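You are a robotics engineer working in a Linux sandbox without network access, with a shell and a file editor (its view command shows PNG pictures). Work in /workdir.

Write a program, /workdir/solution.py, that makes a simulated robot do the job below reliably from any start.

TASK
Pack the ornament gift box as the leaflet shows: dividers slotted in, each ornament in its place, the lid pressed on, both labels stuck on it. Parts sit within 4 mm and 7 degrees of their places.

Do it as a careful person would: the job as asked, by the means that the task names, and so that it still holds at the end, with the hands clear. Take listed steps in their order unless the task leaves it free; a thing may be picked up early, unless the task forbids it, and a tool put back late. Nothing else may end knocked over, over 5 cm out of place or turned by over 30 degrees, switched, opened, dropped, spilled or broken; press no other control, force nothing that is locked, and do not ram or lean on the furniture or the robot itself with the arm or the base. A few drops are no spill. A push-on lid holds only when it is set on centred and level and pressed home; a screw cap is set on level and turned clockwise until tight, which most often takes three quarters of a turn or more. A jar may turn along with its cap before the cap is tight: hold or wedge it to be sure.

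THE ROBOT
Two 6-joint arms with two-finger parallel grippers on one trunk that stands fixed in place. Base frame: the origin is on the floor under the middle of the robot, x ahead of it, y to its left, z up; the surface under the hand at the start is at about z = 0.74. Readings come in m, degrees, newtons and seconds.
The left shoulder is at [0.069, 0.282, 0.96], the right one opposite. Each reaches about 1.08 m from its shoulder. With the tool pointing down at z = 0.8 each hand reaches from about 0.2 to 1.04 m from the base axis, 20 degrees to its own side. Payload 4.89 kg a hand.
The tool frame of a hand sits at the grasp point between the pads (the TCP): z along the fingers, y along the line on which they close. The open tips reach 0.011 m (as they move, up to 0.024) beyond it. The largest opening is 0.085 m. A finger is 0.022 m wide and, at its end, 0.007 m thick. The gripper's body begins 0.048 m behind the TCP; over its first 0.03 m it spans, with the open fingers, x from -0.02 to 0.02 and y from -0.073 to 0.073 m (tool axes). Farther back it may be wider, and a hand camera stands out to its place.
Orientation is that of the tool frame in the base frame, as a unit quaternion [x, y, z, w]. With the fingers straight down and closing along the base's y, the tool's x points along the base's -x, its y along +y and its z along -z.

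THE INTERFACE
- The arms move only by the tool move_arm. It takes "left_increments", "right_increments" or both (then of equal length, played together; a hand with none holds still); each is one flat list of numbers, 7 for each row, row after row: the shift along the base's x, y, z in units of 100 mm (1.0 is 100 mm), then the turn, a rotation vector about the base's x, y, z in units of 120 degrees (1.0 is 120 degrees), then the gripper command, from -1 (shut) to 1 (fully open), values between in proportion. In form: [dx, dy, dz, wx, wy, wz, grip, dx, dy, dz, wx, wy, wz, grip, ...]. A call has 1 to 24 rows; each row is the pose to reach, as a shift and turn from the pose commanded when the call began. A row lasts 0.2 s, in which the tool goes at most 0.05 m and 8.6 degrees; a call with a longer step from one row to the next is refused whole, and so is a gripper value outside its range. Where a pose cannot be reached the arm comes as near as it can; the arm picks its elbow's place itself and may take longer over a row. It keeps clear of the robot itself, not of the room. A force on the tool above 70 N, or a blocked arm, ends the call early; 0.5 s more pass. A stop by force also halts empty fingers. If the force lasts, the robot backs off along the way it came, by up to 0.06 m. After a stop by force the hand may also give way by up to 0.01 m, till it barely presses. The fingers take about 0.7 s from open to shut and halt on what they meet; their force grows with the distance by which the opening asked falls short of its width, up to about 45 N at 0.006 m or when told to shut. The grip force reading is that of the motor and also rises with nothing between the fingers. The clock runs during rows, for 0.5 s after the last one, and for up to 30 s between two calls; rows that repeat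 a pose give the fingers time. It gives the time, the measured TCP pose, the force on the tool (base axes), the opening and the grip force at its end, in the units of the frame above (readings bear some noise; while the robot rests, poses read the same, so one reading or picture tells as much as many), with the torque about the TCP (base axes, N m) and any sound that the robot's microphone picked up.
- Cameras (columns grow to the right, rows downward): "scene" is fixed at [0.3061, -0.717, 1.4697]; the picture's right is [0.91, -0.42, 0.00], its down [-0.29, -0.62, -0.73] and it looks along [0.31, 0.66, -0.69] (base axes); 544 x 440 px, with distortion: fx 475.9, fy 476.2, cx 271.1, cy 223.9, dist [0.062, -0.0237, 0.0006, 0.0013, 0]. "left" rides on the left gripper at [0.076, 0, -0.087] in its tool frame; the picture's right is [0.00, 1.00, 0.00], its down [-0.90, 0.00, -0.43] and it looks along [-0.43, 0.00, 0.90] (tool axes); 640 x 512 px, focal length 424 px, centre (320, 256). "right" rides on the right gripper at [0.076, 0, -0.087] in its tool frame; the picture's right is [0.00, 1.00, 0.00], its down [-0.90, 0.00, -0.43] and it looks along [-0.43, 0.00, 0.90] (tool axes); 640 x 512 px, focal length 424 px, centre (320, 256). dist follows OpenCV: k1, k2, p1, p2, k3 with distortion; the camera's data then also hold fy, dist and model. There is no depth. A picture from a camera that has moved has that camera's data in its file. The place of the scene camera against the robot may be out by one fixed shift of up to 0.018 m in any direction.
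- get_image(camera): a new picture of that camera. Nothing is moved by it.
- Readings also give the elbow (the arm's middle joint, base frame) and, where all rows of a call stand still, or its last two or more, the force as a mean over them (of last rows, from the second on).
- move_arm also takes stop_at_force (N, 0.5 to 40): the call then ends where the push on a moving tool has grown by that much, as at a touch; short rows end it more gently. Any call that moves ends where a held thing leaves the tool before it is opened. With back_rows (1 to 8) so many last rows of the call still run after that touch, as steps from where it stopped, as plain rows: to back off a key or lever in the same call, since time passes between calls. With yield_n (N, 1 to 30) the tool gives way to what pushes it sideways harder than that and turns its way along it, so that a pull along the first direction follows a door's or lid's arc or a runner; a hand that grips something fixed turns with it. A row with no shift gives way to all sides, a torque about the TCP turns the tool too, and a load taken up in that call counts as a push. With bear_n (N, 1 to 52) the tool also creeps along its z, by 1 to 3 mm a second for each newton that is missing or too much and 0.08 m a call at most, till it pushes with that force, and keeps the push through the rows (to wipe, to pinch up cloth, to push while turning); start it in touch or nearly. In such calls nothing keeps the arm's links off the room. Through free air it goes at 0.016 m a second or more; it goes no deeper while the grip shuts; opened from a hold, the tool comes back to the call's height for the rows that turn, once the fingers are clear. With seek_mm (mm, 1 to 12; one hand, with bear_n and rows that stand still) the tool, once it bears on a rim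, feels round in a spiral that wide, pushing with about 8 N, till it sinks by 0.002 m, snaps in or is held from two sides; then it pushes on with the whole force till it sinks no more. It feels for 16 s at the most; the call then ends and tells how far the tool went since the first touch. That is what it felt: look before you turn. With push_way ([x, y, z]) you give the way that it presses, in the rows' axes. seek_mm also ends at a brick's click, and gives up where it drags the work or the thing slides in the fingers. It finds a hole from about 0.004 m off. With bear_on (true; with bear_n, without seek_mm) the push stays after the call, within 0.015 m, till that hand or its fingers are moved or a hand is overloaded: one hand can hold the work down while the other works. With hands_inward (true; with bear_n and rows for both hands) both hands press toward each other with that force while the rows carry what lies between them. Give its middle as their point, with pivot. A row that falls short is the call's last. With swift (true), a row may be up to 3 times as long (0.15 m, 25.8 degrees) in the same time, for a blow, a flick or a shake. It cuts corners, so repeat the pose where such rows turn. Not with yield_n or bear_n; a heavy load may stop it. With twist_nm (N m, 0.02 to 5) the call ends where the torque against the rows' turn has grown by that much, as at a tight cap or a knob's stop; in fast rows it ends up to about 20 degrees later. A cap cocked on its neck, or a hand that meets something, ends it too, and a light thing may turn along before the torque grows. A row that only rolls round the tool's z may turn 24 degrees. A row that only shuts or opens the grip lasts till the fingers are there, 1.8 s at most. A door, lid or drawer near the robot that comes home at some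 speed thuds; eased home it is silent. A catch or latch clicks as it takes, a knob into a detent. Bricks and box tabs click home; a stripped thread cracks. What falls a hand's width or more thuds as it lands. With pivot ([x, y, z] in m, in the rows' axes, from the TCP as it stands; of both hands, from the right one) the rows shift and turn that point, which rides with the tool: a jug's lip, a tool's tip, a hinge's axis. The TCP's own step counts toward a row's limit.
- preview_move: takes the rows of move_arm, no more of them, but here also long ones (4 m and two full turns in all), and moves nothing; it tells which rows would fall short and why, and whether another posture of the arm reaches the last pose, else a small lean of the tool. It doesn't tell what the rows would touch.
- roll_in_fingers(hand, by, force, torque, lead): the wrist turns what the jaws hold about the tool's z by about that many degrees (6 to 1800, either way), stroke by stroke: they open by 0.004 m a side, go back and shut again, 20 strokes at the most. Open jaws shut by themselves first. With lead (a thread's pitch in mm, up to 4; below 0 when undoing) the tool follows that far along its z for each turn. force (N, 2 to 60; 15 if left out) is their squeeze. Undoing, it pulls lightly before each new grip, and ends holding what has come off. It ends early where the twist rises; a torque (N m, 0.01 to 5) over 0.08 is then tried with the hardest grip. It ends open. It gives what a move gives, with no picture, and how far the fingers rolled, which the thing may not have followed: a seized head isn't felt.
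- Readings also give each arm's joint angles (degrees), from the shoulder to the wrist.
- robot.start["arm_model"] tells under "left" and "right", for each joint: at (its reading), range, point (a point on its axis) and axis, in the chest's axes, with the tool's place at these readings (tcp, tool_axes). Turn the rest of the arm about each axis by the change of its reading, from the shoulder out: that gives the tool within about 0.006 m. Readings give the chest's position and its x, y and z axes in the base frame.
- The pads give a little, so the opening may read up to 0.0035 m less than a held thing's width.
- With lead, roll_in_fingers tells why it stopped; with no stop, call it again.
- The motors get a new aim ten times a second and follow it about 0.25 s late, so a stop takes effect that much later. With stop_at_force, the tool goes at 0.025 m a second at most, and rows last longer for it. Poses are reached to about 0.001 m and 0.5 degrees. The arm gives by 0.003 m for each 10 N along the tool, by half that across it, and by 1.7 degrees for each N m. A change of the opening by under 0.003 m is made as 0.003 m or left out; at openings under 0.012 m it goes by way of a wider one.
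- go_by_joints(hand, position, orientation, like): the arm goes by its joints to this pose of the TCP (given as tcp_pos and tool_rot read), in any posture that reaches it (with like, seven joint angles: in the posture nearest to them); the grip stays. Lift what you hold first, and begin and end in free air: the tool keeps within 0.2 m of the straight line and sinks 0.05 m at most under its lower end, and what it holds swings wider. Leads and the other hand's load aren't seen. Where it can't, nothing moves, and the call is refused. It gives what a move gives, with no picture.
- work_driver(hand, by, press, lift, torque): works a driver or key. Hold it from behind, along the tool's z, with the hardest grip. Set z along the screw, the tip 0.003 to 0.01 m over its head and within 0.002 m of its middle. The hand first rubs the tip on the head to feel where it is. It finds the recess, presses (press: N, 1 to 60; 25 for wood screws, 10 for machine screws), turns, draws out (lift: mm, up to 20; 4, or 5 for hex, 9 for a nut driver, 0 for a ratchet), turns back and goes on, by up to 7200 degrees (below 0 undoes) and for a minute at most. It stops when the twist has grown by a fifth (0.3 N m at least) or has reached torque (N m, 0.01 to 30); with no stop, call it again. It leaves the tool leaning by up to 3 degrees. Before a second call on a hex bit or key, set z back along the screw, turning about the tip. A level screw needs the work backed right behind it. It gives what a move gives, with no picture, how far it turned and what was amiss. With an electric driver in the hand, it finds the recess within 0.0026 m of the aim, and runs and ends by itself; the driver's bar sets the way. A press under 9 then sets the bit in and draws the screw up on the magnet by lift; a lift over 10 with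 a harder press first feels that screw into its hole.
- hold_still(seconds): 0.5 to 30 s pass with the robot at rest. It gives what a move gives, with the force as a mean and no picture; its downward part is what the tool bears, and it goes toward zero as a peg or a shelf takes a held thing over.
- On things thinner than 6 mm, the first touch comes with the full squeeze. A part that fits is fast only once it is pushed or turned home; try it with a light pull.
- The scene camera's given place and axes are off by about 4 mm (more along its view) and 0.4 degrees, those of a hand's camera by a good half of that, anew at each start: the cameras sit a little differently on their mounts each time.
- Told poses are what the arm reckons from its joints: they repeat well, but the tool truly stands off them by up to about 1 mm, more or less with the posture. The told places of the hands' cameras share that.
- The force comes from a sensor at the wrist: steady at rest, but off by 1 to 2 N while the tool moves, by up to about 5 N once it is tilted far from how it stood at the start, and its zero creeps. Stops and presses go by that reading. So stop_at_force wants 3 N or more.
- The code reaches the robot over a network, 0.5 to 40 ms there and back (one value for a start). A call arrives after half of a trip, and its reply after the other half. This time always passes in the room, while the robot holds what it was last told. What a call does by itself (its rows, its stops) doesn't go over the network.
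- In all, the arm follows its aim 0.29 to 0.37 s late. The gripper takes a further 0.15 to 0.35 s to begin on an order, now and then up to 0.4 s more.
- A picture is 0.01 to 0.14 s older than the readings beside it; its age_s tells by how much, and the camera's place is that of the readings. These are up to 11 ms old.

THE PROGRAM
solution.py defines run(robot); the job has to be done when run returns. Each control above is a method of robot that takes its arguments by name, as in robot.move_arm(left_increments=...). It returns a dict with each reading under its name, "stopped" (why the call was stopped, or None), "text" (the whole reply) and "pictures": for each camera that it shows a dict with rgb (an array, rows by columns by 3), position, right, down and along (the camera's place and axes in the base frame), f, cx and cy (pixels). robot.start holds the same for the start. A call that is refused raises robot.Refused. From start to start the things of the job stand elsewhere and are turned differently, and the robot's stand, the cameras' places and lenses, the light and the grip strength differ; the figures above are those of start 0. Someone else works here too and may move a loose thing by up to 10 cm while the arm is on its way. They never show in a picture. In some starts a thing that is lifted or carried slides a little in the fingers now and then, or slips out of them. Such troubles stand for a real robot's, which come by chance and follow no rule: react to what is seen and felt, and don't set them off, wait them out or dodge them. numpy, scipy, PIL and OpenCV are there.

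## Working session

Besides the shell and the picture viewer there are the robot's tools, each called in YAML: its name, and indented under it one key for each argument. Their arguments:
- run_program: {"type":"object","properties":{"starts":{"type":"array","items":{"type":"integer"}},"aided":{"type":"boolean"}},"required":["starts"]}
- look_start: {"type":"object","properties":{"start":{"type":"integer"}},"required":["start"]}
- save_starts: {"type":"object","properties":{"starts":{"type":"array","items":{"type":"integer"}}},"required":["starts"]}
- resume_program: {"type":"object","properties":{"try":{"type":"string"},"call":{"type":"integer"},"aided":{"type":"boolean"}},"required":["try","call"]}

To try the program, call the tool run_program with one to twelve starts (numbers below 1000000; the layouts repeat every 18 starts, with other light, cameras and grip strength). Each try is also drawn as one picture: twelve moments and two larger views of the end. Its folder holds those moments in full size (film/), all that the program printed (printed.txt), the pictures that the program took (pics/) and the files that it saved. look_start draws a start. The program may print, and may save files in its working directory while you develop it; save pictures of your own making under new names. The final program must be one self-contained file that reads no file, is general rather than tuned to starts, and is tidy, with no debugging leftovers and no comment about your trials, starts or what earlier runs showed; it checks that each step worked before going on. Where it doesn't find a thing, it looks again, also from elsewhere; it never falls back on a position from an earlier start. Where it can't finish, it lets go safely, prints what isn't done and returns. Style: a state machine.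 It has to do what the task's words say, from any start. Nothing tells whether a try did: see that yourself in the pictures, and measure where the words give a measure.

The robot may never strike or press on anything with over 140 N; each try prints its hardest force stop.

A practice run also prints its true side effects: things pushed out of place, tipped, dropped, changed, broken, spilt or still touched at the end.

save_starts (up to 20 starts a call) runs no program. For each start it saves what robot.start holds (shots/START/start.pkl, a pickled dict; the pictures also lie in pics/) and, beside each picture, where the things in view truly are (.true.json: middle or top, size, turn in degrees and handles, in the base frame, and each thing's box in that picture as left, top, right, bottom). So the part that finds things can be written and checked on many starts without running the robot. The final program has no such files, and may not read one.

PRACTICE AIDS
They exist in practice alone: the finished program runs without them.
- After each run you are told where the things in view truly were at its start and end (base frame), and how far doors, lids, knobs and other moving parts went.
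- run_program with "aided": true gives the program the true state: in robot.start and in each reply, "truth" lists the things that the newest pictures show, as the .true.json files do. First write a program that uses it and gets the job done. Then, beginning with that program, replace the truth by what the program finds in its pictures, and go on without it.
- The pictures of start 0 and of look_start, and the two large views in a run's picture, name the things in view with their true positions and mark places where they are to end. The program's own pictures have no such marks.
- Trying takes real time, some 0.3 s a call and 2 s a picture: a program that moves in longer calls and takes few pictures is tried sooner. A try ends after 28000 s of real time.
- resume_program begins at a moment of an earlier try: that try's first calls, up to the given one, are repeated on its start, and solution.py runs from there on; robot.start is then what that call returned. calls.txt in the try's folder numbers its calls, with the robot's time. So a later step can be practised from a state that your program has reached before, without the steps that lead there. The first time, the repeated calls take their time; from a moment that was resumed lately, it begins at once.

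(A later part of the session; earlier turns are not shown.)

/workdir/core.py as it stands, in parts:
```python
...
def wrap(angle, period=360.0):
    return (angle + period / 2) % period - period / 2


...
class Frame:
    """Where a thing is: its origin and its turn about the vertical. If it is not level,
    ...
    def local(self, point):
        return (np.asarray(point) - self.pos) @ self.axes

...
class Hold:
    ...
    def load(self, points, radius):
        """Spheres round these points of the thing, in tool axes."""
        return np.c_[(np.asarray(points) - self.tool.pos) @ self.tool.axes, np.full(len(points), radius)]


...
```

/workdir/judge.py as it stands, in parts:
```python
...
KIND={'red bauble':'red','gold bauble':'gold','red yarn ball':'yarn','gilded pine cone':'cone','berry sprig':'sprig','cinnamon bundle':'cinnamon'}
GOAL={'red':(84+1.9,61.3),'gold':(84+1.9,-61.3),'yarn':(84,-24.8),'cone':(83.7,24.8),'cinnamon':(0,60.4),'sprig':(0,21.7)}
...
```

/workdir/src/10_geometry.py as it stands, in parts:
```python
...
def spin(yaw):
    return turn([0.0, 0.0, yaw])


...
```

```bash
cd /workdir && cat > drift.py <<'EOF'
# drift.py run:start kinds : world/tray-frame truth of placed things whenever it changes
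import sys,glob,pickle
from core import *
from judge import KIND,GOAL
np.set_printoptions(precision=1,suppress=True,linewidth=200)
r,s=sys.argv[1].split(':'); R='runs/%03d_start%s'%(int(r),s); kinds=sys.argv[2].split(',')
last={}; lt=None
for f in sorted(glob.glob(R+'/v*.pkl')):
    d=pickle.load(open(f,'rb')); tr=d['truth'] or []
    t=[x for x in tr if 'kraft tray' in x['name']]
    if not t or not d['tray']: continue
    t=t[0]; T=Frame(np.array(t['centre'],float),t['yaw']+wrap(d['tray'][1]-t['yaw'],180)*0+round((d['tray'][1]-t['yaw'])/180)*180)
    out=[]
    cur=(tuple(t['centre'][:2]),t['yaw'])
    if cur!=lt: out.append('TRAY %s %s'%cur); lt=cur
    for x in tr:
        k=KIND.get(x['name'])
        if k not in kinds: continue
        p=T.local(x['centre'])[:2]*1000; g=np.array(GOAL[k]); sg=1 if p@g>0 else -1; e=(sg*p-g)*[1,np.sign(g[1])]
        if np.hypot(*e)>16: continue
        v=(tuple(x['centre']),x['tilt'],x['yaw'])
        if last.get((k,sg))!=v:
            out.append('%s%+d(%.1f,%.1f t%d y%d)'%(k,sg,*e,x['tilt'],wrap(x['yaw']-T.yaw))); last[(k,sg)]=v
    if out: print(f[-8:-4],d['tag'][0][:14],d['tag'][1],*out)
EOF
python3 judge.py 92; python3 drift.py 92:53 gold,red,cinnamon
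```

```text
092_start53 12 red(2.9,-2.8 a0 t57) gold(3.4,-2.6 a0 t57) cinnamon(-0.2,4.4 a1 t0)
092_start54 12 red(2.4,-4.1 a0 t56) gold(2.4,-1.2 a0 t60) cinnamon(0.5,4.8 a-0 t0)
092_start58 12 red(3.0,-5.2 a0 t59) red(2.3,-4.5 a0 t60) gold(1.6,-1.9 a0 t58) cinnamon(0.8,3.4 a-1 t0) cinnamon(0.2,4.1 a0 t0)
092_start59 12 red(2.7,-0.3 a0 t57)
092_start61 12 red(0.9,-2.9 a0 t62) gold(2.3,-0.7 a0 t59) gold(1.4,0.3 a0 t60)
092_start62 12 red(3.3,-2.6 a0 t58) gold(2.3,-0.7 a0 t59) gold(2.3,-0.7 a0 t57) cinnamon(1.5,4.7 a0 t0)
092_start64 12 red(1.5,-2.9 a0 t53) red(0.9,-3.7 a0 t54) gold(3.7,-0.9 a0 t60) cinnamon(-0.4,3.4 a-0 t0)
092_start65 12 gold(-0.2,-1.6 a0 t56) gold(1.9,-0.7 a0 t56)
092_start67 12 red(2.9,-3.5 a0 t54) red(-0.0,-4.2 a0 t56) gold(3.3,0.2 a0 t58)
092_start68 12 red(2.4,-0.7 a0 t59) red(2.4,-0.7 a0 t63) gold(3.0,0.3 a0 t66) gold(3.4,-0.7 a0 t61)
092_start69 12 red(2.4,-3.4 a0 t59) gold(3.9,-0.3 a0 t55) gold(2.1,-4.0 a0 t53)
092_start70 12 red(0.3,-2.7 a0 t56) gold(-0.5,-1.8 a0 t57) gold(3.7,-0.3 a0 t63) cinnamon(-0.3,4.1 a-1 t0) cinnamon(-1.3,4.0 a0 t0)
red 24 mean [ 1.1 -2.3  0.  55.5] sd [1.4 1.6 0.  3.6] max 6.0
gold 24 mean [ 1.9 -0.9  0.  57.2] sd [1.4 1.  0.  3.3] max 4.6
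yarn 24 mean [-0.1  0.   0.  29.2] sd [ 1.2  0.8  0.  34.5] max 3.2
cone 24 mean [ 0.1 -0.4 -0.1 90. ] sd [1.  1.3 1.2 0. ] max 2.6
sprig 24 mean [0.5 0.3 0.  0. ] sd [1.1 0.7 0.3 0. ] max 2.7
cinnamon 24 mean [-0.1  2.2  0.   0. ] sd [1.  1.6 0.4 0. ] max 4.9
0019 looking over t check TRAY (0.579, -0.003) 167.0
0063 the long divid check TRAY (0.576, -0.002) 167.0
0092 the first shor check TRAY (0.576, -0.003) 167.0
0120 the second sho check TRAY (0.575, -0.004) 167.0
0169 the second pin check TRAY (0.575, -0.005) 167.0
0235 the first gold place gold+1(-0.9,0.2 t48 y114)
0241 the first gold check gold+1(-1.1,-0.8 t49 y114)
0254 the second gol place gold-1(-0.9,0.2 t50 y-98)
0260 the second gol check gold-1(1.1,-0.3 t52 y-98)
0274 the first red  place red+1(2.0,-2.0 t50 y-70)
0280 the first red  check red+1(1.8,-1.0 t51 y-70)
0315 the second red place red-1(1.0,-2.2 t47 y-105)
0321 the second red check red-1(0.8,-1.3 t48 y-106)
0333 the first cinn place cinnamon+1(0.9,-10.9 t0 y-1)
0342 the first cinn check cinnamon+1(0.4,-9.0 t0 y-1)
0348 the first cinn check cinnamon+1(0.1,1.2 t0 y-1)
0377 the second cin place cinnamon-1(-0.1,-11.2 t0 y-1)
0386 the second cin check TRAY (0.576, -0.002) 167.0 red-1(1.3,-3.2 t49 y-105) red+1(3.7,-4.7 t56 y-71) gold+1(-0.7,1.1 t50 y114) gold-1(1.4,-3.4 t55 y-97) cinnamon+1(1.3,0.5 t0 y-1) cinnamon-1(0.1,-12.1 t0 y-1)
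0392 the second cin check cinnamon-1(0.1,1.2 t0 y0)
0413 the first berr check TRAY (0.576, -0.001) 167.0 red-1(1.3,-3.2 t49 y-105) cinnamon+1(0.1,1.2 t0 y-1) cinnamon-1(0.1,1.2 t0 y0)
0437 the second ber check TRAY (0.576, -0.002) 167.0 red-1(1.3,-3.2 t49 y-105) gold+1(-0.7,1.1 t51 y114) gold-1(1.6,-2.5 t55 y-97) cinnamon+1(1.1,1.4 t0 y-1) cinnamon-1(0.4,4.4 t0 y0)
0471 the lid check TRAY (0.576, -0.001) 167.0 red-1(1.5,-4.2 t50 y-105) gold-1(1.8,-1.5 t56 y-97) cinnamon+1(1.1,1.4 t0 y-1) cinnamon-1(0.4,4.4 t0 y0)
0518 the price labe check TRAY (0.576, 0.0) 167.0 red-1(2.5,-4.0 t50 y-105) red+1(3.4,-3.7 t56 y-72) gold+1(-0.9,0.2 t51 y114) gold-1(2.8,-1.7 t56 y-97) cinnamon+1(0.1,1.2 t0 y-1) cinnamon-1(1.6,3.6 t0 y0)
0562 the caution la check TRAY (0.577, 0.0) 167.0 red-1(1.3,-3.2 t50 y-105) red+1(3.4,-3.7 t57 y-72) gold+1(0.1,-0.1 t51 y113) gold-1(2.8,-1.7 t57 y-97) cinnamon-1(0.4,4.4 t0 y0)
```

```bash
cd /workdir && for s in 54 58 61 68; do echo == $s; python3 drift.py 92:$s gold,red,cinnamon | awk '$1>"0200"'; done
```

```text
== 54
0244 the first gold place gold+1(0.4,-2.2 t49 y98)
0250 the first gold check gold+1(0.5,-1.2 t51 y98)
0263 the second gol place gold-1(-0.4,-0.1 t50 y55)
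0269 the second gol check gold-1(-0.4,-0.1 t51 y56)
0281 the first red  place red+1(-1.0,-0.2 t50 y-103)
0287 the first red  check red+1(-1.0,-0.2 t51 y-103)
0299 the second red place red-1(0.2,-2.2 t50 y71)
0305 the second red check red-1(0.2,-2.2 t52 y71)
0317 the first cinn place cinnamon+1(1.5,-10.2 t0 y-180)
0326 the first cinn check TRAY (0.671, -0.019) -94.0 red+1(-0.8,-2.2 t52 y-103) red-1(1.1,-1.1 t54 y72) gold-1(0.6,-0.2 t54 y58) gold+1(1.5,-1.3 t53 y97) cinnamon+1(1.7,-13.2 t0 y-180)
0332 the first cinn check cinnamon+1(0.7,0.8 t0 y179)
0361 the second cin place cinnamon-1(-0.4,-11.3 t2 y-180)
0370 the second cin check TRAY (0.674, -0.018) -94.0 red+1(-2.0,-0.3 t52 y-103) red-1(2.2,-3.0 t55 y73) gold-1(2.6,0.7 t58 y61) gold+1(0.6,0.8 t54 y97) cinnamon+1(0.7,0.8 t0 y179) cinnamon-1(0.7,-13.2 t0 y-180)
0376 the second cin check cinnamon-1(-0.2,-0.3 t0 y-180)
0397 the first berr check TRAY (0.675, -0.019) -94.0 red+1(-1.0,-0.2 t52 y-103) red-1(1.3,-3.1 t55 y74) gold-1(3.6,-0.4 t62 y64) gold+1(2.6,-0.3 t54 y97) cinnamon+1(1.5,3.9 t0 y-180) cinnamon-1(-1.3,0.7 t0 y-180)
0431 the second ber check red-1(1.3,-4.1 t55 y73) gold-1(3.6,-0.4 t62 y63) gold+1(2.6,-0.3 t55 y97) cinnamon+1(1.5,4.9 t0 y-180) cinnamon-1(-0.3,0.7 t0 y-180)
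0437 the second ber check cinnamon-1(-0.3,1.7 t0 y-180)
0478 the lid check TRAY (0.675, -0.018) -94.0 red-1(2.2,-3.0 t56 y74) gold-1(2.5,-1.3 t59 y60) gold+1(1.6,-0.3 t54 y97) cinnamon-1(-0.3,1.7 t0 y-180)
0526 the price labe check TRAY (0.677, -0.019) -94.0 red+1(-1.0,-0.2 t52 y-103) red-1(2.3,-4.0 t56 y74) gold-1(2.5,-1.3 t60 y61) gold+1(1.6,-0.3 t55 y97) cinnamon+1(1.5,4.9 t0 y-180) cinnamon-1(-0.3,1.7 t0 y-180)
0570 the caution la check TRAY (0.679, -0.02) -94.0 red+1(-1.0,0.8 t52 y-103) red-1(2.3,-4.0 t56 y74) gold-1(2.5,-1.3 t60 y61) gold+1(2.6,-0.3 t55 y97) cinnamon+1(0.5,4.8 t0 y-180) cinnamon-1(-0.3,1.7 t0 y-180)
== 58
0238 the first gold place gold+1(-0.0,-2.1 t49 y96)
0244 the first gold check gold+1(-0.0,-2.1 t51 y96)
0257 the second gol place gold-1(-0.8,-1.5 t50 y95)
0263 the second gol check gold-1(-0.1,-0.7 t51 y95)
0276 the first red  place red+1(-0.1,0.0 t50 y150)
0282 the first red  check red+1(-0.1,0.0 t51 y149)
0294 the second red place red-1(-0.2,-1.4 t50 y83)
0300 the second red check red-1(-0.2,-1.4 t52 y83)
0312 the first cinn place cinnamon+1(-0.0,-10.1 t0 y-180)
0321 the first cinn check TRAY (0.574, -0.012) -131.0 red-1(1.9,-2.2 t56 y84) red+1(-0.3,-2.8 t53 y155) gold+1(0.1,-3.5 t52 y96) gold-1(1.4,-2.0 t55 y95) cinnamon+1(-0.2,-12.9 t0 y-180)
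0327 the first cinn check cinnamon+1(0.0,0.6 t0 y-179)
0354 the second cin place cinnamon-1(-0.1,-11.5 t0 y-180)
0363 the second cin check TRAY (0.577, -0.014) -131.0 red-1(2.4,-4.4 t57 y84) red+1(-0.8,-0.6 t53 y149) gold+1(-0.1,-0.7 t53 y96) gold-1(2.1,-2.7 t56 y95) cinnamon-1(1.3,-11.6 t0 y-180) cinnamon+1(-0.6,1.3 t0 y-179)
0369 the second cin check cinnamon-1(0.8,1.2 t0 y-180)
0388 the first berr check TRAY (0.578, -0.015) -131.0 red-1(3.1,-5.1 t57 y84) red+1(1.1,-2.9 t58 y154) gold+1(-0.1,-0.7 t54 y95) cinnamon-1(0.8,1.2 t0 y-180) cinnamon+1(-0.4,4.1 t0 y-179)
0432 the second ber check TRAY (0.577, -0.015) -131.0 red-1(1.7,-5.0 t57 y84) red+1(1.8,-3.6 t59 y156) gold+1(1.3,-0.6 t54 y96) cinnamon-1(0.2,3.4 t0 y-180) cinnamon+1(-0.4,4.1 t0 y-179)
0474 the lid check TRAY (0.578, -0.015) -131.0 red-1(2.3,-5.8 t58 y84) gold-1(2.1,-1.3 t57 y95)
0520 the price labe check TRAY (0.579, -0.013) -131.0 red-1(2.4,-4.4 t58 y84) red+1(1.1,-2.9 t59 y156) gold+1(0.5,0.0 t55 y96) gold-1(2.1,-2.7 t57 y95) cinnamon-1(1.0,4.0 t0 y-180) cinnamon+1(-1.2,3.5 t0 y-179)
0563 the caution la check TRAY (0.581, -0.013) -131.0 red-1(2.4,-4.4 t59 y84) red+1(1.8,-3.6 t60 y156) gold+1(1.3,-0.6 t55 y95) gold-1(2.1,-2.7 t58 y95) cinnamon-1(0.2,3.4 t0 y-180) cinnamon+1(-0.4,4.1 t0 y-179)
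== 61
0241 the first gold place gold+1(-2.9,-0.3 t50 y69)
0247 the first gold check gold+1(-1.9,-1.3 t51 y69)
0260 the second gol place gold-1(0.1,0.7 t50 y17)
0266 the second gol check gold-1(1.1,0.7 t55 y19)
0278 the first red  place red+1(-1.9,-1.3 t50 y99)
0284 the first red  check red+1(-1.9,-0.3 t51 y99)
0292 the first red  check red+1(1.1,-0.3 t61 y97)
0305 the second red place red-1(1.1,-3.3 t51 y-130)
0311 the second red check red-1(0.1,-2.3 t52 y-130)
0340 the first cinn place cinnamon+1(-0.0,-10.4 t0 y0)
0349 the first cinn check TRAY (0.666, 0.024) -90.0 red-1(1.1,-2.3 t55 y-128) red+1(1.1,-2.3 t61 y97) gold-1(2.1,0.7 t57 y19) gold+1(0.1,-0.3 t59 y73) cinnamon+1(-1.0,-12.4 t0 y0)
0355 the first cinn check cinnamon+1(-1.0,1.6 t0 y0)
0368 the second cin place cinnamon-1(-0.0,-11.4 t7 y-180)
0374 the second cin check cinnamon-1(-1.0,-10.4 t0 y-180)
0380 the second cin check cinnamon-1(-1.0,-0.4 t0 y-180)
0426 the second ber check TRAY (0.664, 0.024) -90.0 red-1(1.1,-0.3 t55 y-129) red+1(1.1,-3.3 t61 y97) gold-1(2.1,-0.3 t58 y18) cinnamon-1(-1.0,0.6 t0 y-180) cinnamon+1(-1.0,0.6 t0 y0)
0460 the lid check gold+1(0.1,0.7 t59 y73)
0510 the price labe check TRAY (0.666, 0.025) -90.0 red-1(1.1,-0.3 t55 y-129) red+1(1.1,-2.3 t62 y97) gold-1(2.1,-0.3 t59 y18) gold+1(1.1,0.7 t60 y73) cinnamon-1(-1.0,-0.4 t0 y-180) cinnamon+1(-1.0,0.6 t0 y0)
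0553 the caution la check TRAY (0.667, 0.026) -90.0 red-1(0.1,-0.3 t55 y-129) red+1(1.1,-3.3 t62 y97) gold-1(2.1,-0.3 t59 y18) gold+1(1.1,0.7 t60 y73) cinnamon-1(-2.0,0.6 t0 y-180) cinnamon+1(-0.0,0.6 t0 y0)
== 68
0256 the first gold place gold+1(1.7,-0.7 t48 y82)
0262 the first gold check gold+1(0.4,-0.1 t52 y82)
0275 the second gol place gold-1(-1.2,-1.7 t50 y-137)
0281 the second gol check gold-1(-1.2,-1.7 t51 y-137)
0291 the second gol check gold-1(1.3,0.2 t59 y-128)
0303 the first red  place red+1(-1.0,-0.7 t50 y170)
0309 the first red  check red+1(-2.3,-1.3 t51 y170)
0317 the first red  check red+1(0.6,0.9 t60 y160)
0331 the second red place red-1(0.6,0.9 t51 y-115)
0337 the second red check red-1(0.2,-0.1 t52 y-114)
0350 the first cinn place cinnamon+1(-0.6,-12.3 t0 y-179)
0359 the first cinn check TRAY (0.604, -0.064) 110.0 red-1(0.8,-1.3 t54 y-112) red+1(0.8,-1.3 t61 y166) gold-1(1.1,-2.0 t59 y-129) gold+1(0.4,-0.1 t53 y82) cinnamon+1(0.0,-13.6 t0 y-180)
0365 the first cinn check gold+1(1.3,0.2 t54 y82) cinnamon+1(-0.6,-0.6 t0 y-180)
0377 the second cin place cinnamon-1(-1.8,-9.7 t4 y-179)
0386 the second cin check TRAY (0.606, -0.063) 110.0 red-1(1.4,-2.6 t55 y-111) red+1(1.2,-0.4 t63 y163) gold-1(1.3,0.2 t60 y-127) gold+1(0.7,-1.0 t54 y82) cinnamon-1(-1.2,-11.0 t0 y-180) cinnamon+1(-0.6,-0.6 t0 y-180)
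0392 the second cin check cinnamon-1(-2.1,1.0 t0 y-179)
0417 the first berr check TRAY (0.608, -0.063) 110.0 red-1(1.5,0.5 t59 y-111) red+1(2.8,1.1 t63 y159) gold-1(2.6,-0.4 t67 y-120) gold+1(1.7,-0.7 t56 y83) cinnamon-1(-2.1,1.0 t0 y-179) cinnamon+1(0.4,2.2 t0 y-180)
0423 the first berr check gold+1(2.6,-0.4 t56 y83)
0444 the second ber check TRAY (0.607, -0.063) 110.0 gold+1(1.3,0.2 t56 y83) cinnamon-1(-2.4,3.3 t0 y-179)
0478 the lid check TRAY (0.607, -0.062) 111.0 red-1(3.5,-1.4 t58 y-111) red+1(1.7,-0.6 t63 y159) gold-1(2.8,0.6 t66 y-122) gold+1(2.2,-0.7 t60 y82) cinnamon-1(-0.7,2.0 t0 y-180) cinnamon+1(-0.3,2.9 t0 y-180)
0531 the price labe check TRAY (0.608, -0.062) 111.0 red-1(2.9,-0.1 t59 y-111) red+1(1.7,-0.6 t63 y159) gold-1(3.2,-0.3 t66 y-121) gold+1(3.2,-0.3 t60 y83) cinnamon-1(-1.6,2.3 t0 y-179) cinnamon+1(0.2,1.6 t0 y-180)
0574 the caution la check TRAY (0.61, -0.061) 111.0 red-1(2.6,-1.0 t59 y-111) red+1(2.6,-1.0 t63 y159) gold-1(2.8,0.6 t66 y-121) gold+1(3.2,-0.3 t61 y83) cinnamon-1(-1.6,2.3 t0 y-180) cinnamon+1(0.2,1.6 t0 y-180)
```

```bash
cd /workdir && cat harness.py && cat src/30_arm.py
```

```text
# development wrapper: logs states, compares with truth when aided
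import sys; sys.path.insert(0,'/workdir')
import core, pickle, time, traceback, os, json
from core import *
np.set_printoptions(precision=1,suppress=True,linewidth=200)
KIND={'red bauble':'red','gold bauble':'gold','red yarn ball':'yarn','gilded pine cone':'cone','berry sprig':'sprig','cinnamon bundle':'cinnamon'}
class Spy:
    def __init__(s,robot): s._r=robot; s.n=0; s.pics=0; s.truth=None; s.t=0; s.log=open('moves.txt','w')
    def __getattr__(s,k):
        v=getattr(s._r,k)
        if k in('move_arm','get_image','preview_move','hold_still'):
            def f(**kw):
                r=v(**kw); s.n+=1
                if k=='get_image': s.truth=r.get('truth'); s.pics+=1
                if k=='preview_move' and 'every row is in reach' not in r['text']: print('      preview',s.n,r['text'][:330].replace('\n',' '))
                if k=='move_arm':
                    s.t=r['time']
                    h='left' if 'left_increments' in kw else 'right'
                    if r['stopped'] and 'as much as was asked' not in r['stopped']: print('      !',s.n,r['stopped'][:90],'w %.1f'%(r[h+'_gripper_width']*1000))
                    print(s.n,h[0],'t%.0f'%s.t,np.array(r[h+'_tcp_pos'])*1000,'F',np.array(r[h+'_ft_force']),'T',np.array(r[h+'_wrist_torque'])*1000,'w %.1f'%(r[h+'_gripper_width']*1000),'rows',len(kw[h+'_increments'])//7,'stop',kw.get('stop_at_force'),(r['stopped'] or '')[:60],file=s.log,flush=True)
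                    if r.get('heard'): print('      heard',s.n,r['heard'])
                return r
            return f
        return v
def tframe(x):
    k=KIND.get(x['name']); c=np.array(x['centre'],float)
    return Frame(c,x['yaw']-(90 if k in('cone','sprig') else 0))
def ttray(spy,b):
    t=[x for x in spy.truth or [] if 'kraft tray' in x['name']]
    return t and Frame(at_height(t[0]['centre'],RIM),b.tray.yaw+wrap(t[0]['yaw']-b.tray.yaw,180))
def run(robot,first=0,restore=None,hook=None,last=99,lost=None,drop=False,droplid=None,film=False,only=None,dropo=(),downy=None,at=(0,1.1)):
    spy=Spy(robot); S={}; real=sys.stdout; sys.stdout=open('log.txt','w',buffering=1)
    look=Arm.look
    def look2(a):
        v=look(a); v.call=spy.n; S['v']=v
        pickle.dump(dict(rgb=v.rgb.astype(np.uint8),f=v.f,cx=v.centre[0],cy=v.centre[1],position=v.told_pos,right=v.told_axes[:,0],down=v.told_axes[:,1],along=v.told_axes[:,2],opening=a.opening,mount=a.mount,grey=a.grey,truth=spy.truth,pose=(a.actual.pos,a.actual.yaw,a.actual.lean),tray=S['b'].tray and (S['b'].tray.pos,S['b'].tray.yaw),tag=S.get('tag')),open('v%04d.pkl'%spy.n,'wb'))
        return v
    Arm.look=look2
    play=Arm._play
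    def play2(a,poses,opening,**kw):
        if film and S.get('tag',('',''))[1]=='place' and 'label' in S['tag'][0] and a.pose.pos[2]<.83 and a.partner.pose.pos[2]<.86:
            r=play(a,poses,opening,**kw); (a if bool(length(a.pose.lean)) and not a is S['b'].arm else a.partner).look(); return r
        return play(a,poses,opening,**kw)
    Arm._play=play2
    ag=core.agenda
    def agenda2(b):
        S['b']=b; steps=ag(b)
        if restore:
            d=pickle.load(open(restore,'rb')); spy.n=d.pop('n')
            for n,(m,g,ask,p) in d.pop('arms').items(): a=b.arms[n]; a.mount,a.grey,a.asked=m,g,ask; a.pose=pose_from(*a._measured(),p)
            b.arm=b.arms[d.pop('arm')]; b.racked=[r for r in RACK if r in d['racked']]; d.pop('racked'); b.__dict__.update(d)
        if restore: b.slotted=[(s.half,s.place_in_tray) for s in steps[1:min(first,4)]]
        if lost: b.racked=list(RACK[first:]); steps[first].frame=Frame(np.array([*lost,TABLE]),0.); steps[first].left_at=steps[first].frame.pos
        if downy: WAYS['gold'].down_y=WAYS['red'].down_y=downy
        for i in dropo:
            def lift(st=steps[i],f=steps[i].lift,i=i):
                rng=np.random.default_rng(int(abs(b.tray.pos[0])*1e6)+i); u=rng.uniform(*at)
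                if hasattr(st,'dropped'): return f()
                st.dropped=1; arm=st.move.arm
                if u<.3: arm.go(st.move.pick.backed(.015+.15*u),step=.012,rest=0)
                else:
                    f(); goal=st.move.hold.pose(arm,st.set_down(st.move.turn) if i>3 else b.in_tray(st.place_in_tray).moved((0,0,st.move.turn))).at_height(CRUISE-.02)
                    b.travel(arm,arm.pose.at_height(CRUISE).toward(goal,min(1,(u-.3)/.7)),rest=0)
                l,ask=arm.load,arm.asked; arm.grip(arm.opening+.012); arm.retreat(arm.pose.backed(.03)); arm.grip(ask); arm.load=l
                raise Trouble('test drop %.2f'%u)
            steps[i].lift=lift
        if drop:
            for st in steps[1:4]:
                def place(st=st,f=st.place):
                    if hasattr(st,'dropped'): return f()
                    st.dropped=1; arm=st.move.arm; rng=np.random.default_rng(int(abs(b.tray.pos[0])*1e6)+len(b.racked))
                    goal=st.move.hold.pose(arm,b.in_tray(st.place_in_tray).moved((0,0,st.move.turn))).at_height(CRUISE-.02)
                    b.travel(arm,arm.pose.at_height(CRUISE).toward(goal,rng.uniform(.1,1)),rest=0); l=arm.load; arm.grip(.03); arm.grip(0.); arm.load=l
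                    raise Trouble('test drop')
                st.place=place
        if droplid:
            def place(st=steps[16],f=steps[16].place):
                if hasattr(st,'dropped'): return f()
                st.dropped=1; arm=st.move.arm; rng=np.random.default_rng(int(abs(b.tray.pos[0])*1e6))
                goal=st.move.hold.pose(arm,st.goal(st.move.turn,.07)).at_height(CRUISE)
                b.travel(arm,arm.pose.at_height(CRUISE).toward(goal,rng.uniform(*droplid)),rest=0); l=arm.load; arm.grip(.06); arm.grip(.031); arm.load=l
                raise Trouble('test drop')
            steps[16].place=place
        for i,st in enumerate(steps):
            st.i=i
            for name in [s.value for s in State if hasattr(st,s.value)]:
                def wrapd(st=st,name=name,f=getattr(st,name)):
                    S['tag']=(st.name,name); print('--',st.name,name,file=spy.log); n0=spy.n; t0=time.process_time()
                    if name=='find' and not hasattr(st,'begun'):
                        st.begun=1; print('#%d %s  @%d t=%.0f'%(st.i,st.name,spy.n,spy.t))
                        d={k:v for k,v in b.__dict__.items() if k not in('arms','arm')}; d['n']=spy.n; d['arm']=b.arm.name; d['arms']={n:(a.mount,a.grey,a.asked,a.pose.yaw) for n,a in b.arms.items()}
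                        if st.i: pickle.dump({**d,'views':[slim(v) for v in b.views]},open('state%02d.pkl'%st.i,'wb'))
                    try: r=f()
                    finally: pass
                    o=''
                    m=st.move
                    if name=='pick' and m: o+=' %s lean %.0f yaw %.0f open %.0f w %.1f %s'%(m.arm.name,length(m.pick.lean),m.pick.yaw,m.opening*1000,m.arm.opening*1000,'ASIDE' if m.aside else '')
                    if name=='find' and isinstance(st,Divider) and st.slot not in b.racked and st.frame:
                        c=st.frame.place((0,0,-.018)); xs=[x for x in spy.truth or [] if x['name'].endswith(' divider')]
                        o+=' LOOSE p%.0f r%.0f z%.0f'%(st.frame.pitch,st.frame.roll,(c[2]-TABLE)*1000)
                        if xs: x=min(xs,key=lambda x:length(c-x['centre'])); o+=' e%.1f t%d'%(length(c-x['centre'])*1000,x['tilt'])
                    if name=='find' and isinstance(st,Lid) and b.lid: o+=' lid %s y%.0f p%.1f r%.1f'%(b.lid.pos*1000,b.lid.yaw,b.lid.pitch,b.lid.roll)
                    if name=='find' and isinstance(st,Ornament) and st.thing and hasattr(st,'dropped'):
                        xs=[x for x in spy.truth or [] if KIND.get(x['name'])==st.kind]
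                        if xs: x=min(xs,key=lambda x:length(st.thing.frame.pos-x['centre'])); o+=' DROPPED at %s e%.1f t%d'%(b.tray.local(x['centre'])*1000,length(st.thing.frame.pos-x['centre'])*1000,x['tilt'])
                    if name=='check' and getattr(st,'lying',None): o+=' err %s'%np.array(st.error(st.lying))
                    if st.i==0 and name=='check': o+=' %s %s lid %s'%(b.arms['left'].mount,b.arms['right'].mount,b.lid)
                    if name=='check' and hasattr(st,'seen'): o+=' seen %.2f %s %.1f'%st.seen
                    if name=='check' and isinstance(st,Label):
                        lid=[x for x in spy.truth or [] if 'lid' in x['name']]; lab=[x for x in spy.truth or [] if ('price','caution')[st.index] in x['name']]
                        if lid and lab:
                            g=st.goal(st.index,b.label_turn); L=Frame(np.array(lid[0]['centre'],float),g.yaw+wrap(lid[0]['yaw']-g.yaw,180))
                            o+=' LAB %s'%np.r_[(L.local(lab[0]['centre'])[:2]-st.PLACES[st.index])*1000,wrap(lab[0]['yaw']-L.yaw,180)]
                    T=b.tray and ttray(spy,b)
                    if T and name in('check','place'):
                        o+=' trayerr %s'%np.r_[T.local(b.tray.pos)[:2]*1000,b.tray.yaw-T.yaw]
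                        if isinstance(st,Ornament) and name=='check':
                            g=b.in_tray(st.place_in_tray); G=Frame(T.place((*st.place_in_tray[:2],0)),T.yaw+st.place_in_tray[3]); sg=np.array([1,np.sign(st.place_in_tray[1])])
                            xs=[x for x in spy.truth if KIND.get(x['name'])==st.kind and length(flat(G.local(x['centre'])))<.03]
                            for x in xs: o+=' TRUE %s tilt %s'%(np.r_[((x['centre']-G.pos)@spin(T.yaw))[:2]*1000*sg,0 if st.kind in BALLS else wrap(tframe(x).yaw-G.yaw,180 if st.kind=='cinnamon' else 360)],x['tilt'])
                    if hook: o+=hook(st,name,r,spy,S) or ''
                    print('   %s>%s @%d cpu %.0f%s'%(name,r.value,spy.n,time.process_time()-t0,o))
                    return r
                setattr(st,name,wrapd)
        return [steps[i] for i in only] if only else steps[first:last+1]
    core.agenda=agenda2
    try: core.run(spy)
    except Exception: traceback.print_exc(file=sys.stdout)
    finally: core.agenda=ag; Arm.look=look; Arm._play=play
    print('calls',spy.n,'pics',spy.pics,'t',spy.t); sys.stdout=real; L=open('log.txt').read().splitlines(); print('\n'.join(L[-2:])[-400:])
def slim(v):
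    import copy; w=copy.copy(v); w.__dict__.pop('colours',None); w.rgb=v.rgb.astype(np.uint8); return w

# ------------------------------------------------------------------ arms

class Trouble(Exception):
    """A step did not go as planned."""


@dataclass
class Pose:
    """A tool pose. At `yaw` the hand camera looks that way and the fingers close across it;
    `lean` tips the fingers toward a level direction by its length in degrees."""
    pos: np.ndarray
    yaw: float
    lean: tuple = (0.0, 0.0, 0.0)

    @cached_property
    def axes(self):
        return turn([self.lean[1], -self.lean[0], 0.0]) @ spin(self.yaw) @ DOWNWARD

    def shifted(self, shift):
        return replace(self, pos=self.pos + shift)

    def raised(self, height):
        return self.shifted(height * UP)

    def at_height(self, z):
        return replace(self, pos=at_height(self.pos, z))

    def backed(self, distance):
        return self.shifted(-distance * self.axes[:, 2])

    def toward(self, other, share):
        return Pose(self.pos + share * (other.pos - self.pos), self.yaw + share * (other.yaw - self.yaw),
                    np.add(self.lean, share * np.subtract(other.lean, self.lean)))


def pose_from(pos, axes, yaw_near):
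    tilt = np.degrees(np.arccos(np.clip(-axes[2, 2], -1, 1)))
    lean = flat(axes[:, 2]) * tilt / (length(axes[:2, 2]) + 1e-9)
    upright = turn([-lean[1], lean[0], 0.0]) @ axes
    return Pose(np.array(pos, float), yaw_near + wrap(bearing(-upright[:, 0]) - yaw_near), lean)


def aimed(target, yaw, distance, lean=(0.0, 0.0, 0.0)):
    """The pose from which the hand camera looks straight at a target."""
    pose = Pose(np.zeros(3), yaw, lean)
    return pose.shifted(target - pose.axes @ (CAMERA_AT + distance * CAMERA_ALONG))


def tips_at(point, yaw, lean=(0.0, 0.0, 0.0), opening=0.0):
    """The pose that has the middle between the finger tips at a point."""
    return Pose(np.array(point, float), yaw, lean).backed(tip_reach(opening))


def steps_between(start, end, step, angle):
    """Poses from after `start` to `end`, no farther apart than that step and angle."""
    change = np.degrees(Rotation.from_matrix(end.axes @ start.axes.T).magnitude())
    count = int(max(length(end.pos - start.pos) / step, max(change, abs(end.yaw - start.yaw)) / angle)) + 1
    return [start.toward(end, (k + 1) / count) for k in range(count)]


@lru_cache(maxsize=None)
def hand_spheres(opening):
    """The hand as rows of x, y, z and radius in tool axes, a safety margin included."""
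    tip, half = tip_reach(opening), opening / 2
    section = [(0, 0), (6.5, 0), (6.5, 6), (13, 8), (13, 16), (0, 12), (13, 26), (13, 36), (24, 44)]
    finger = [(x, half + y * MM, tip - z * MM, 0.002) for x in span(0.011, 0.0055) for y, z in section]
    knuckle = [(x, y, z, 0.012) for x in (-0.011, 0.011) for y, z in (
        (half + 0.02, -0.026), (0.038 + 0.3 * opening, -0.045), (0.053 + 0.13 * opening, -0.064), (0.015, -0.055))]
    side = np.array(finger + knuckle)
    return np.vstack([side, side * [1, -1, 1, 1], (0, 0, -0.1, 0.048), (0, 0, -0.14, 0.048), (0, 0, -0.19, 0.05),
                      (0.082, 0, -0.1, 0.034), (0.05, 0, -0.12, 0.03), (-0.035, 0, -0.098, 0.032)])


class Arm:
    """One arm with its gripper and camera."""
    UPPER, FORE, SIDE_STEP, WRIST, HAND = 0.425, 0.392, 0.134, 0.1, 0.242

    def __init__(self, robot, name):
        self.robot, self.name = robot, name
        self.side = 1.0 if name == "left" else -1.0
        self.base = np.array([0.06, 0.42 * self.side, 0.96])
        self.reading = robot.start
        self.partner = None
        self.mount = np.zeros(6)
        self.grey = None
        self.asked = 0.085
        self.load = None        # while it carries something: spheres round that, in tool axes
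        self.park = Pose(np.array([0.4, 0.35 if name == "left" else -0.46, 1.08]), 0.0)
        self.pose = pose_from(*self._measured(), 0.0)

    def _measured(self):
        quaternion = self.reading[self.name + "_tool_rot"]
        return np.array(self.reading[self.name + "_tcp_pos"]), Rotation.from_quat(quaternion).as_matrix()

    @property
    def opening(self):
        return self.reading[self.name + "_gripper_width"]

    @property
    def force(self):
        return np.array(self.reading[self.name + "_ft_force"])

    @property
    def actual(self):
        return pose_from(*self._measured(), self.pose.yaw)

    @property
    def holds(self):
        """Whether something keeps the fingers apart."""
        return self.opening > self.asked + 0.0009

    def outward(self, point):
        """The direction from the arm's base to a point."""
        return bearing(np.asarray(point) - self.base)

    def unwound(self, pose):
        """The same pose, its yaw counted as the wrist has to turn to it."""
        return replace(pose, yaw=self.outward(pose.pos) + wrap(pose.yaw - self.outward(pose.pos)))

    def joints(self, pose):
        """Elbow, forearm's end and the two wrist joints at a pose; None if it is out of range."""
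        axes = pose.axes
        hand_root = pose.pos - self.HAND * axes[:, 2]
        radius = length(flat(hand_root - self.base))
        if radius < 0.25:
            return None
        ahead = heading(self.outward(hand_root) + self.side * np.degrees(np.arcsin(self.SIDE_STEP / radius)))
        left = np.cross(UP, ahead)
        link = np.cross(axes[:, 2], left)
        if length(link) < 0.3:
            return None
        link /= length(link)
        roll = np.degrees(np.arctan2(np.cross(axes[:, 0], link) @ axes[:, 2], -link @ axes[:, 0]))
        wrist = hand_root - self.WRIST * link
        forearm_end = wrist + self.side * self.SIDE_STEP * left
        reach = forearm_end - self.base
        distance = length(reach)
        if not 0.17 < distance < self.UPPER + self.FORE - 0.005 or abs(roll) > 170:
            return None
        bend = np.arccos((self.UPPER ** 2 + distance ** 2 - self.FORE ** 2) / (2 * self.UPPER * distance))
        rise = np.arctan2(reach[2], reach @ ahead) + bend
        elbow = self.base + self.UPPER * (np.cos(rise) * ahead + np.sin(rise) * UP)
        return elbow, forearm_end, wrist, hand_root

    def spheres(self, pose, opening):
        """Forearm, hand and load at a pose, as rows of centre and radius; None if out of range."""
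        joints = self.joints(pose)
        if joints is None:
            return None
        elbow, forearm_end, wrist, hand_root = joints
        links = np.vstack([np.linspace(elbow, forearm_end, 5), wrist, hand_root])
        hand = hand_spheres(round(opening, 3))
        hand = hand if self.load is None else np.vstack([hand, self.load])
        return np.vstack([np.c_[links, np.full(len(links), 0.07)],
                          np.c_[pose.pos + hand[:, :3] @ pose.axes.T, hand[:, 3]]])

    def _rows(self, poses, opening):
        rows = []
        for pose in poses:
            change = Rotation.from_matrix(pose.axes @ self.pose.axes.T).as_rotvec(degrees=True)
            rows += [*(pose.pos - self.pose.pos) / 0.1, *change / 120, np.clip(opening / 0.0425 - 1, -1, 1)]
        return {self.name + "_increments": [float(value) for value in rows]}

    def _play(self, poses, opening, **options):
        """One call with a row for each pose. Returns why it stopped early, or None."""
        try:
            self.reading = self.partner.reading = self.robot.move_arm(**self._rows(poses, opening), **options)
        except self.robot.Refused as refusal:
            raise Trouble(f"a move of the {self.name} arm was refused") from refusal
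        start, stopped = self.pose, self.reading["stopped"]
        self.pose, self.asked = poses[-1], opening
        if stopped:
            self.partner.pose, self.pose = self.partner.actual, self.actual
        if stopped and "on the row's line" in stopped:
            self.pose = min(steps_between(start, poses[-1], 0.0002, 5), key=self.distance)
        return stopped

    def distance(self, pose):
        return length(pose.pos - self.reading[self.name + "_tcp_pos"])

    def reaches(self, *poses):
        """Whether the robot says that it can go through these poses."""
        path = [self.pose, *poses]
        rows = [row for a, b in zip(path, path[1:]) for row in steps_between(a, b, 0.4, 60)]
        try:
            return "every row is in reach" in self.robot.preview_move(**self._rows(rows, self.asked))["text"]
        except self.robot.Refused:
            return False

    def follow(self, *poses, step=0.045, opening=None, rest=1, **options):
        """Goes through the poses in straight lines. Returns why it stopped early, or None."""
        path = [self.pose, *poses]
        rows = [row for a, b in zip(path, path[1:]) for row in steps_between(a, b, step, 7.5)] + path[-1:] * rest
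        while rows:
            part, rows = rows[:22], rows[22:]
            stopped = self._play(part, self.asked if opening is None else opening, **options)
            if stopped and "left the tool" in stopped and (self.load is None or self.holds):
                nearest = min(range(len(part)), key=lambda k: length(part[k].pos - self.pose.pos)
                              + 0.002 * abs(part[k].yaw - self.pose.yaw))
                rows = steps_between(self.pose, part[nearest], step, 7.5) + part[nearest + 1:] + rows
            elif stopped:
                return stopped
        return None

    def go(self, *poses, **options):
        """As `follow`, where nothing should be in the way."""
        stopped = self.follow(*poses, **options)
        if not stopped and self.distance(self.pose) > 0.002:
            stopped = self.follow(self.pose)
        if not stopped and self.distance(self.pose) > 0.002:
            self.pose = self.actual
            stopped = self.follow(poses[-1], step=0.01)
        if stopped:
            raise Trouble(f"the {self.name} arm {stopped.split(';')[0]}")
        if self.distance(self.pose) > 0.004:
            self.pose = self.actual
            raise Trouble(f"the {self.name} arm fell short")

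    def retreat(self, pose, step=0.015):
        """Goes toward a pose for as far as that is in range, whatever it meets."""
        self.follow(*itertools.takewhile(self.joints, steps_between(self.pose, pose, step, 7.5)), step=step)

    def touch(self, pose, force, step=0.004):
        """Goes slowly to a pose; True if it met something with that force on the way."""
        stopped = self.follow(pose, step=step, rest=0, stop_at_force=force)
        if stopped and "force" not in stopped:
            raise Trouble(f"the {self.name} arm {stopped.split(';')[0]}")
        return bool(stopped)

    def wipe(self, stroke, force):
        """Goes sideways by a stroke, pressing down with that force, and lifts off."""
        self.follow(self.pose.shifted(stroke), step=max(0.002, length(stroke) / 20), bear_n=force, push_way=[0, 0, -1])
        self.follow(self.pose.raised(0.05), step=0.012, rest=2)
        self.pose = self.actual

    def grip(self, opening):
        """Sets the fingers; opening them ends the carrying of a load."""
        if opening > self.asked:
            self.load = None
        self._play([self.pose] * 2, opening)

    def squeeze(self, opening, pose):
        """Closes the fingers on something at a pose and waits until they have come to rest."""
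        for _ in range(6):
            before = self.opening
            if not self._play(steps_between(self.pose, pose, 0.004, 5)[:20] + [pose], opening) \
                    and abs(self.opening - before) < 0.0004:
                return

    def look(self):
        picture = self.robot.get_image(camera=self.name)["pictures"][self.name]
        return View(picture, self.opening, self.mount, self.grey)


@dataclass
class Hold:
    """How a thing sits in the fingers: the tool's pose in the thing's own frame."""
    tool: Pose

    @staticmethod
    def of(frame, pose):
        return Hold(pose_from(frame.local(pose.pos), frame.axes.T @ pose.axes, pose.yaw - frame.yaw))

    def pose(self, arm, frame):
        """The tool's pose with the thing at a frame."""
        return arm.unwound(pose_from(frame.place(self.tool.pos), frame.axes @ self.tool.axes, 0.0))

    def frame(self, pose):
        """Where the thing is, with the tool at a pose."""
        axes = pose.axes @ self.tool.axes.T
        return frame_from(pose.pos - axes @ self.tool.pos, axes)

    def load(self, points, radius):
        """Spheres round these points of the thing, in tool axes."""
        return np.c_[(np.asarray(points) - self.tool.pos) @ self.tool.axes, np.full(len(points), radius)]
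```

```bash
cd /workdir && python3 - <<'EOF'
import re
s=open('drift.py').read()
s=s.replace("if cur!=lt: out.append('TRAY %s %s'%cur); lt=cur","if cur!=lt: out.append('TRAY moved %s'%(((np.r_[cur[0],0]-np.r_[(lt or cur)[0],0])@spin(T.yaw))[:2]*1000)); lt=cur")
open('drift.py','w').write(s)
EOF
awk '$1>=366 && $1<=440 || /^--/ && /cinn|berr/' runs/092_start53/moves.txt | cut -c1-170; for s in 53 54 58 61 68 59 62; do echo == $s; python3 drift.py 92:$s none | awk '$1>"0300"'; done
```

```text
-- the first cinnamon bundle find
-- the first cinnamon bundle pick
-- the first cinnamon bundle place
-- the first cinnamon bundle check
-- the first cinnamon bundle correct
-- the first cinnamon bundle check
-- the second cinnamon bundle find
-- the second cinnamon bundle pick
-- the second cinnamon bundle set_aside
-- the second cinnamon bundle find
-- the second cinnamon bundle pick
367 l t693 [537.5 204.2 879.9] F [0.1 0.6 0.6] T [-90.  20. -30.] w 85.3 rows 22 stop None 
368 l t696 [542.3 206.4 822. ] F [-0.1 -0.1 -0.1] T [10.  0.  0.] w 85.3 rows 10 stop None 
370 l t698 [542.2 206.3 822.1] F [ 0.   0.  -0.2] T [-20.  30. -10.] w 42.1 rows 2 stop None 
371 l t698 [542.4 206.1 804.5] F [ 0.5  0.4 -0.2] T [-80.  70.  10.] w 42.1 rows 1 stop None 
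372 l t701 [542.8 206.3 769.7] F [-0.1  0.2 -0.1] T [-40. -20.  20.] w 42.1 rows 9 stop 6 
373 l t703 [542.8 206.2 769.8] F [-0.2  0.2  1. ] T [-50. 100.   0.] w 28.1 rows 2 stop None 
374 l t704 [542.8 206.2 769.8] F [0.1 0.2 0.1] T [-30. -30.  10.] w 28.1 rows 2 stop None 
375 l t706 [542.2 206.3 830. ] F [ 0.3  0.4 -1. ] T [-80.  40. -30.] w 28.1 rows 5 stop None 
-- the second cinnamon bundle place
376 l t708 [586.7  42.9 860. ] F [0.3 0.1 0. ] T [-20.  50.  10.] w 28.1 rows 10 stop None 
378 l t710 [537.9  55.2 860.1] F [ 0.6  0.2 -0.2] T [-30. 100.   0.] w 28.1 rows 4 stop None 
380 l t711 [586.8  43.6 859.7] F [ 0.1  0.5 -0.6] T [-90.  20. -10.] w 28.1 rows 3 stop None 
381 l t713 [586.4  43.2 828.5] F [ 0.4  0.  -0.2] T [-20.  70.   0.] w 28.1 rows 1 stop None 
382 l t716 [587.   43.3 774. ] F [0.1 0.4 0.3] T [-90.  20.   0.] w 28.1 rows 14 stop 4 
383 l t717 [587.   43.3 774. ] F [0.2 0.5 0.2] T [-90.  30.  20.] w 31.0 rows 2 stop None 
384 l t719 [586.3  43.3 823.9] F [ 0.7  0.2 -1. ] T [-50. 100. -30.] w 31.0 rows 7 stop None 
-- the second cinnamon bundle check
385 l t722 [604.9  26.  896.6] F [ 0.5 -0.3 -1. ] T [ 10. 160. -10.] w 85.3 rows 9 stop None 
-- the second cinnamon bundle correct
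387 l t726 [579.8  17.3 815.9] F [ 0.3  0.2 -0.5] T [-40.  50.  10.] w 0.0 rows 11 stop None 
388 l t729 [580.   17.4 770.9] F [0.7 0.2 0.2] T [-30. 110.  10.] w 0.0 rows 12 stop 5 
389 l t733 [583.5  32.5 770.8] F [ 0.1 -0.1 -0.7] T [-10.  20. -20.] w 0.0 rows 17 stop None 
390 l t735 [583.7  31.6 820.5] F [ 0.1  0.8 -0.6] T [-120.   20.  -20.] w 0.0 rows 6 stop None 
-- the second cinnamon bundle check
391 l t738 [608.1  36.8 896. ] F [ 0.7 -0.3 -1.6] T [  0. 180.   0.] w 85.3 rows 9 stop None 
-- the first berry sprig find
393 l t740 [776.9  12.2 867.4] F [ 0.5  0.3 -1.4] T [-90. 140.  30.] w 85.3 rows 9 stop None 
-- the first berry sprig pick
395 l t744 [754.3  -8.3 825.1] F [-0.3  0.1 -0.3] T [-10. -40.  10.] w 85.3 rows 12 stop None 
397 l t746 [754.3  -8.3 825.2] F [-0.3  0.2 -0.3] T [-30. -50.  10.] w 43.9 rows 2 stop None 
398 l t746 [754.2  -8.4 807.9] F [0.1 0.4 0.1] T [-70.  10.   0.] w 43.9 rows 1 stop None 
399 l t749 [754.5  -8.4 773. ] F [ 0.4  0.2 -0.3] T [-30.  60. -10.] w 43.9 rows 9 stop 6 
400 l t751 [754.4  -8.5 773.3] F [0.4 0.2 0.1] T [-20.  70. -10.] w 25.9 rows 2 stop None 
401 l t752 [754.4  -8.5 773.3] F [ 0.7  0.3 -0.2] T [-20. 100. -10.] w 25.9 rows 2 stop None 
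402 l t754 [754.4  -8.5 833. ] F [ 0.5  0.3 -0.9] T [-50.  70. -20.] w 25.9 rows 6 stop None 
-- the first berry sprig place
403 l t758 [568.1 -29.9 860.4] F [0.1 0.4 0. ] T [-60.  10. -10.] w 25.9 rows 16 stop None 
405 l t760 [519.6 -18.3 859.6] F [ 0.6  0.3 -0.4] T [-30. 100. -10.] w 25.6 rows 4 stop None 
407 l t761 [568.7 -30.1 859.5] F [ 0.2  0.1 -0.4] T [-40.  40.  10.] w 25.9 rows 3 stop None 
408 l t762 [568.7 -30.3 828.4] F [ 0.   0.  -0.4] T [ 0. 10.  0.] w 25.9 rows 1 stop None 
409 l t765 [568.7 -30.  787.5] F [ 0.3  0.2 -0.2] T [-40.  50.  20.] w 25.6 rows 11 stop 4 
410 l t766 [568.7 -30.  787.6] F [ 0.2 -0.1 -0.2] T [-10.  30.  30.] w 31.7 rows 2 stop None 
411 l t768 [568.7 -30.1 824. ] F [ 0.   0.7 -0.9] T [-90.  20. -20.] w 31.7 rows 5 stop None 
-- the first berry sprig check
412 l t770 [592.9 -26.  898.6] F [ 0.4 -0.6 -1.8] T [ 50. 160.   0.] w 85.0 rows 8 stop None 
-- the first berry sprig correct
414 l t774 [569.7 -25.2 833.2] F [ 0.  -0.5  0.7] T [ 20.   0. -20.] w 64.8 rows 11 stop None 
415 l t778 [572.8 -16.4 788.4] F [-0.2 -0.1  0.4] T [-10. -30. -10.] w 64.8 rows 12 stop 5 
416 l t780 [575.   -6.4 788.5] F [ 0.1 -0.2  0.1] T [-10.   0. -20.] w 64.8 rows 12 stop None 
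417 l t782 [571.6 -18.  837.7] F [ 0.  -0.2 -0.4] T [ 10. -20. -30.] w 64.8 rows 6 stop None 
-- the first berry sprig check
418 l t785 [594.  -18.6 898.5] F [ 0.4 -0.3 -1.5] T [ 10. 150. -10.] w 85.0 rows 8 stop None 
-- the second berry sprig find
420 l t788 [881.  225.5 867.5] F [ 0.6  0.2 -1.6] T [-70. 180.  20.] w 85.0 rows 13 stop None 
-- the second berry sprig pick
422 l t793 [868.6 203.4 825.1] F [-0.1  0.4 -0.1] T [-60. -10. -10.] w 85.0 rows 19 stop None 
424 l t795 [868.5 203.4 825.2] F [0.1 0.5 0. ] T [-80.  20. -10.] w 43.9 rows 2 stop None 
425 l t796 [868.  202.7 812.9] F [ 0.6  0.1 -0.2] T [-30.  80.   0.] w 43.9 rows 1 stop None 
426 l t798 [868.  202.9 778.2] F [0.3 0.2 0.2] T [-40.  40.   0.] w 43.9 rows 9 stop 6 
427 l t800 [868.  202.9 778.4] F [0.6 0.2 0.3] T [-40.  70. -10.] w 25.9 rows 2 stop None 
428 l t802 [868.  202.9 778.4] F [0.5 0.4 0. ] T [-50.  70. -10.] w 25.9 rows 2 stop None 
429 l t803 [868.2 202.8 837.8] F [ 0.3  0.6 -0.8] T [-90.  50. -30.] w 25.9 rows 6 stop None 
-- the second berry sprig place
430 l t806 [582.5  28.6 859.8] F [ 0.2  0.3 -0.1] T [-40.  30. -20.] w 25.9 rows 12 stop None 
432 l t808 [582.4  28.4 828.7] F [-0.4  0.5  0. ] T [-90. -40. -10.] w 25.9 rows 1 stop None 
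433 l t810 [582.6  28.4 788. ] F [0.  0.8 0.2] T [-120.   10.  -10.] w 25.9 rows 11 stop 4 
434 l t812 [582.6  28.4 788.1] F [0.2 0.7 0.1] T [-100.   30.   10.] w 32.0 rows 2 stop None 
435 l t813 [582.5  28.4 824.3] F [ 0.5  0.1 -0.7] T [  0.  80. -20.] w 32.0 rows 5 stop None 
-- the second berry sprig check
436 l t816 [602.6  17.2 898.5] F [ 0.4 -0.4 -1.2] T [ 20. 160. -10.] w 85.0 rows 9 stop None 
-- the second berry sprig correct
438 l t820 [581.8  24.1 833.3] F [ 1.2  1.2 -0.6] T [-170.  190.  -20.] w 65.5 rows 11 stop None 
439 l t823 [579.8  15.4 789.1] F [ 0.7  1.5 -0.7] T [-210.  110.   10.] w 65.5 rows 12 stop 5 
440 l t826 [576.7   5.3 788.8] F [ 0.8  1.4 -1.2] T [-220.  150.  -10.] w 65.5 rows 12 stop None 
-- the second berry sprig check
== 53
0386 the second cin check TRAY moved [-0.3 -3.1]
0413 the first berr check TRAY moved [ 0.2 -1. ]
0437 the second ber check TRAY moved [-0.2  1. ]
0471 the lid check TRAY moved [ 0.2 -1. ]
0518 the price labe check TRAY moved [ 0.2 -1. ]
0562 the caution la check TRAY moved [-1.  -0.2]
== 54
0326 the first cinn check TRAY moved [-0.2  3. ]
0370 the second cin check TRAY moved [ 1.2 -2.9]
0397 the first berr check TRAY moved [-0.9 -1.1]
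0478 the lid check TRAY moved [1.  0.1]
0526 the price labe check TRAY moved [-0.9 -2.1]
0570 the caution la check TRAY moved [-0.9 -2.1]
== 58
0321 the first cinn check TRAY moved [0.3 4.2]
0363 the second cin check TRAY moved [ 0.5 -3.6]
0388 the first berr check TRAY moved [-0.1 -1.4]
0432 the second ber check TRAY moved [-0.7  0.8]
0474 the lid check TRAY moved [ 0.7 -0.8]
0520 the price labe check TRAY moved [2.2 0.6]
0563 the caution la check TRAY moved [ 1.3 -1.5]
== 61
0349 the first cinn check TRAY moved [-0.  3.]
0426 the second ber check TRAY moved [-0.  2.]
0510 the price labe check TRAY moved [ 1. -2.]
0553 the caution la check TRAY moved [ 1. -1.]
== 68
0359 the first cinn check TRAY moved [-0.3  2.2]
0386 the second cin check TRAY moved [ 0.3 -2.2]
0417 the first berr check TRAY moved [-0.7 -1.9]
0444 the second ber check TRAY moved [0.3 0.9]
0478 the lid check TRAY moved [ 0.9 -0.4]
0531 the price labe check TRAY moved [-0.4 -0.9]
0574 the caution la check TRAY moved [ 0.2 -2.2]
== 59
0321 the first cinn check TRAY moved [-0.2  1.4]
0364 the second cin check TRAY moved [ 1. -2.]
0431 the second ber check TRAY moved [-0.2  1.4]
0441 the second ber check TRAY moved [-0.8  0.6]
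0524 the price labe check TRAY moved [-0.6 -0.8]
0568 the caution la check TRAY moved [-0.4 -2.2]
== 62
0319 the first cinn check TRAY moved [0.3 3. ]
0364 the second cin check TRAY moved [-0.1 -1. ]
0389 the first berr check TRAY moved [-0.1 -1. ]
0416 the second ber check TRAY moved [0.1 1. ]
0497 the price labe check TRAY moved [1.1 0.9]
```

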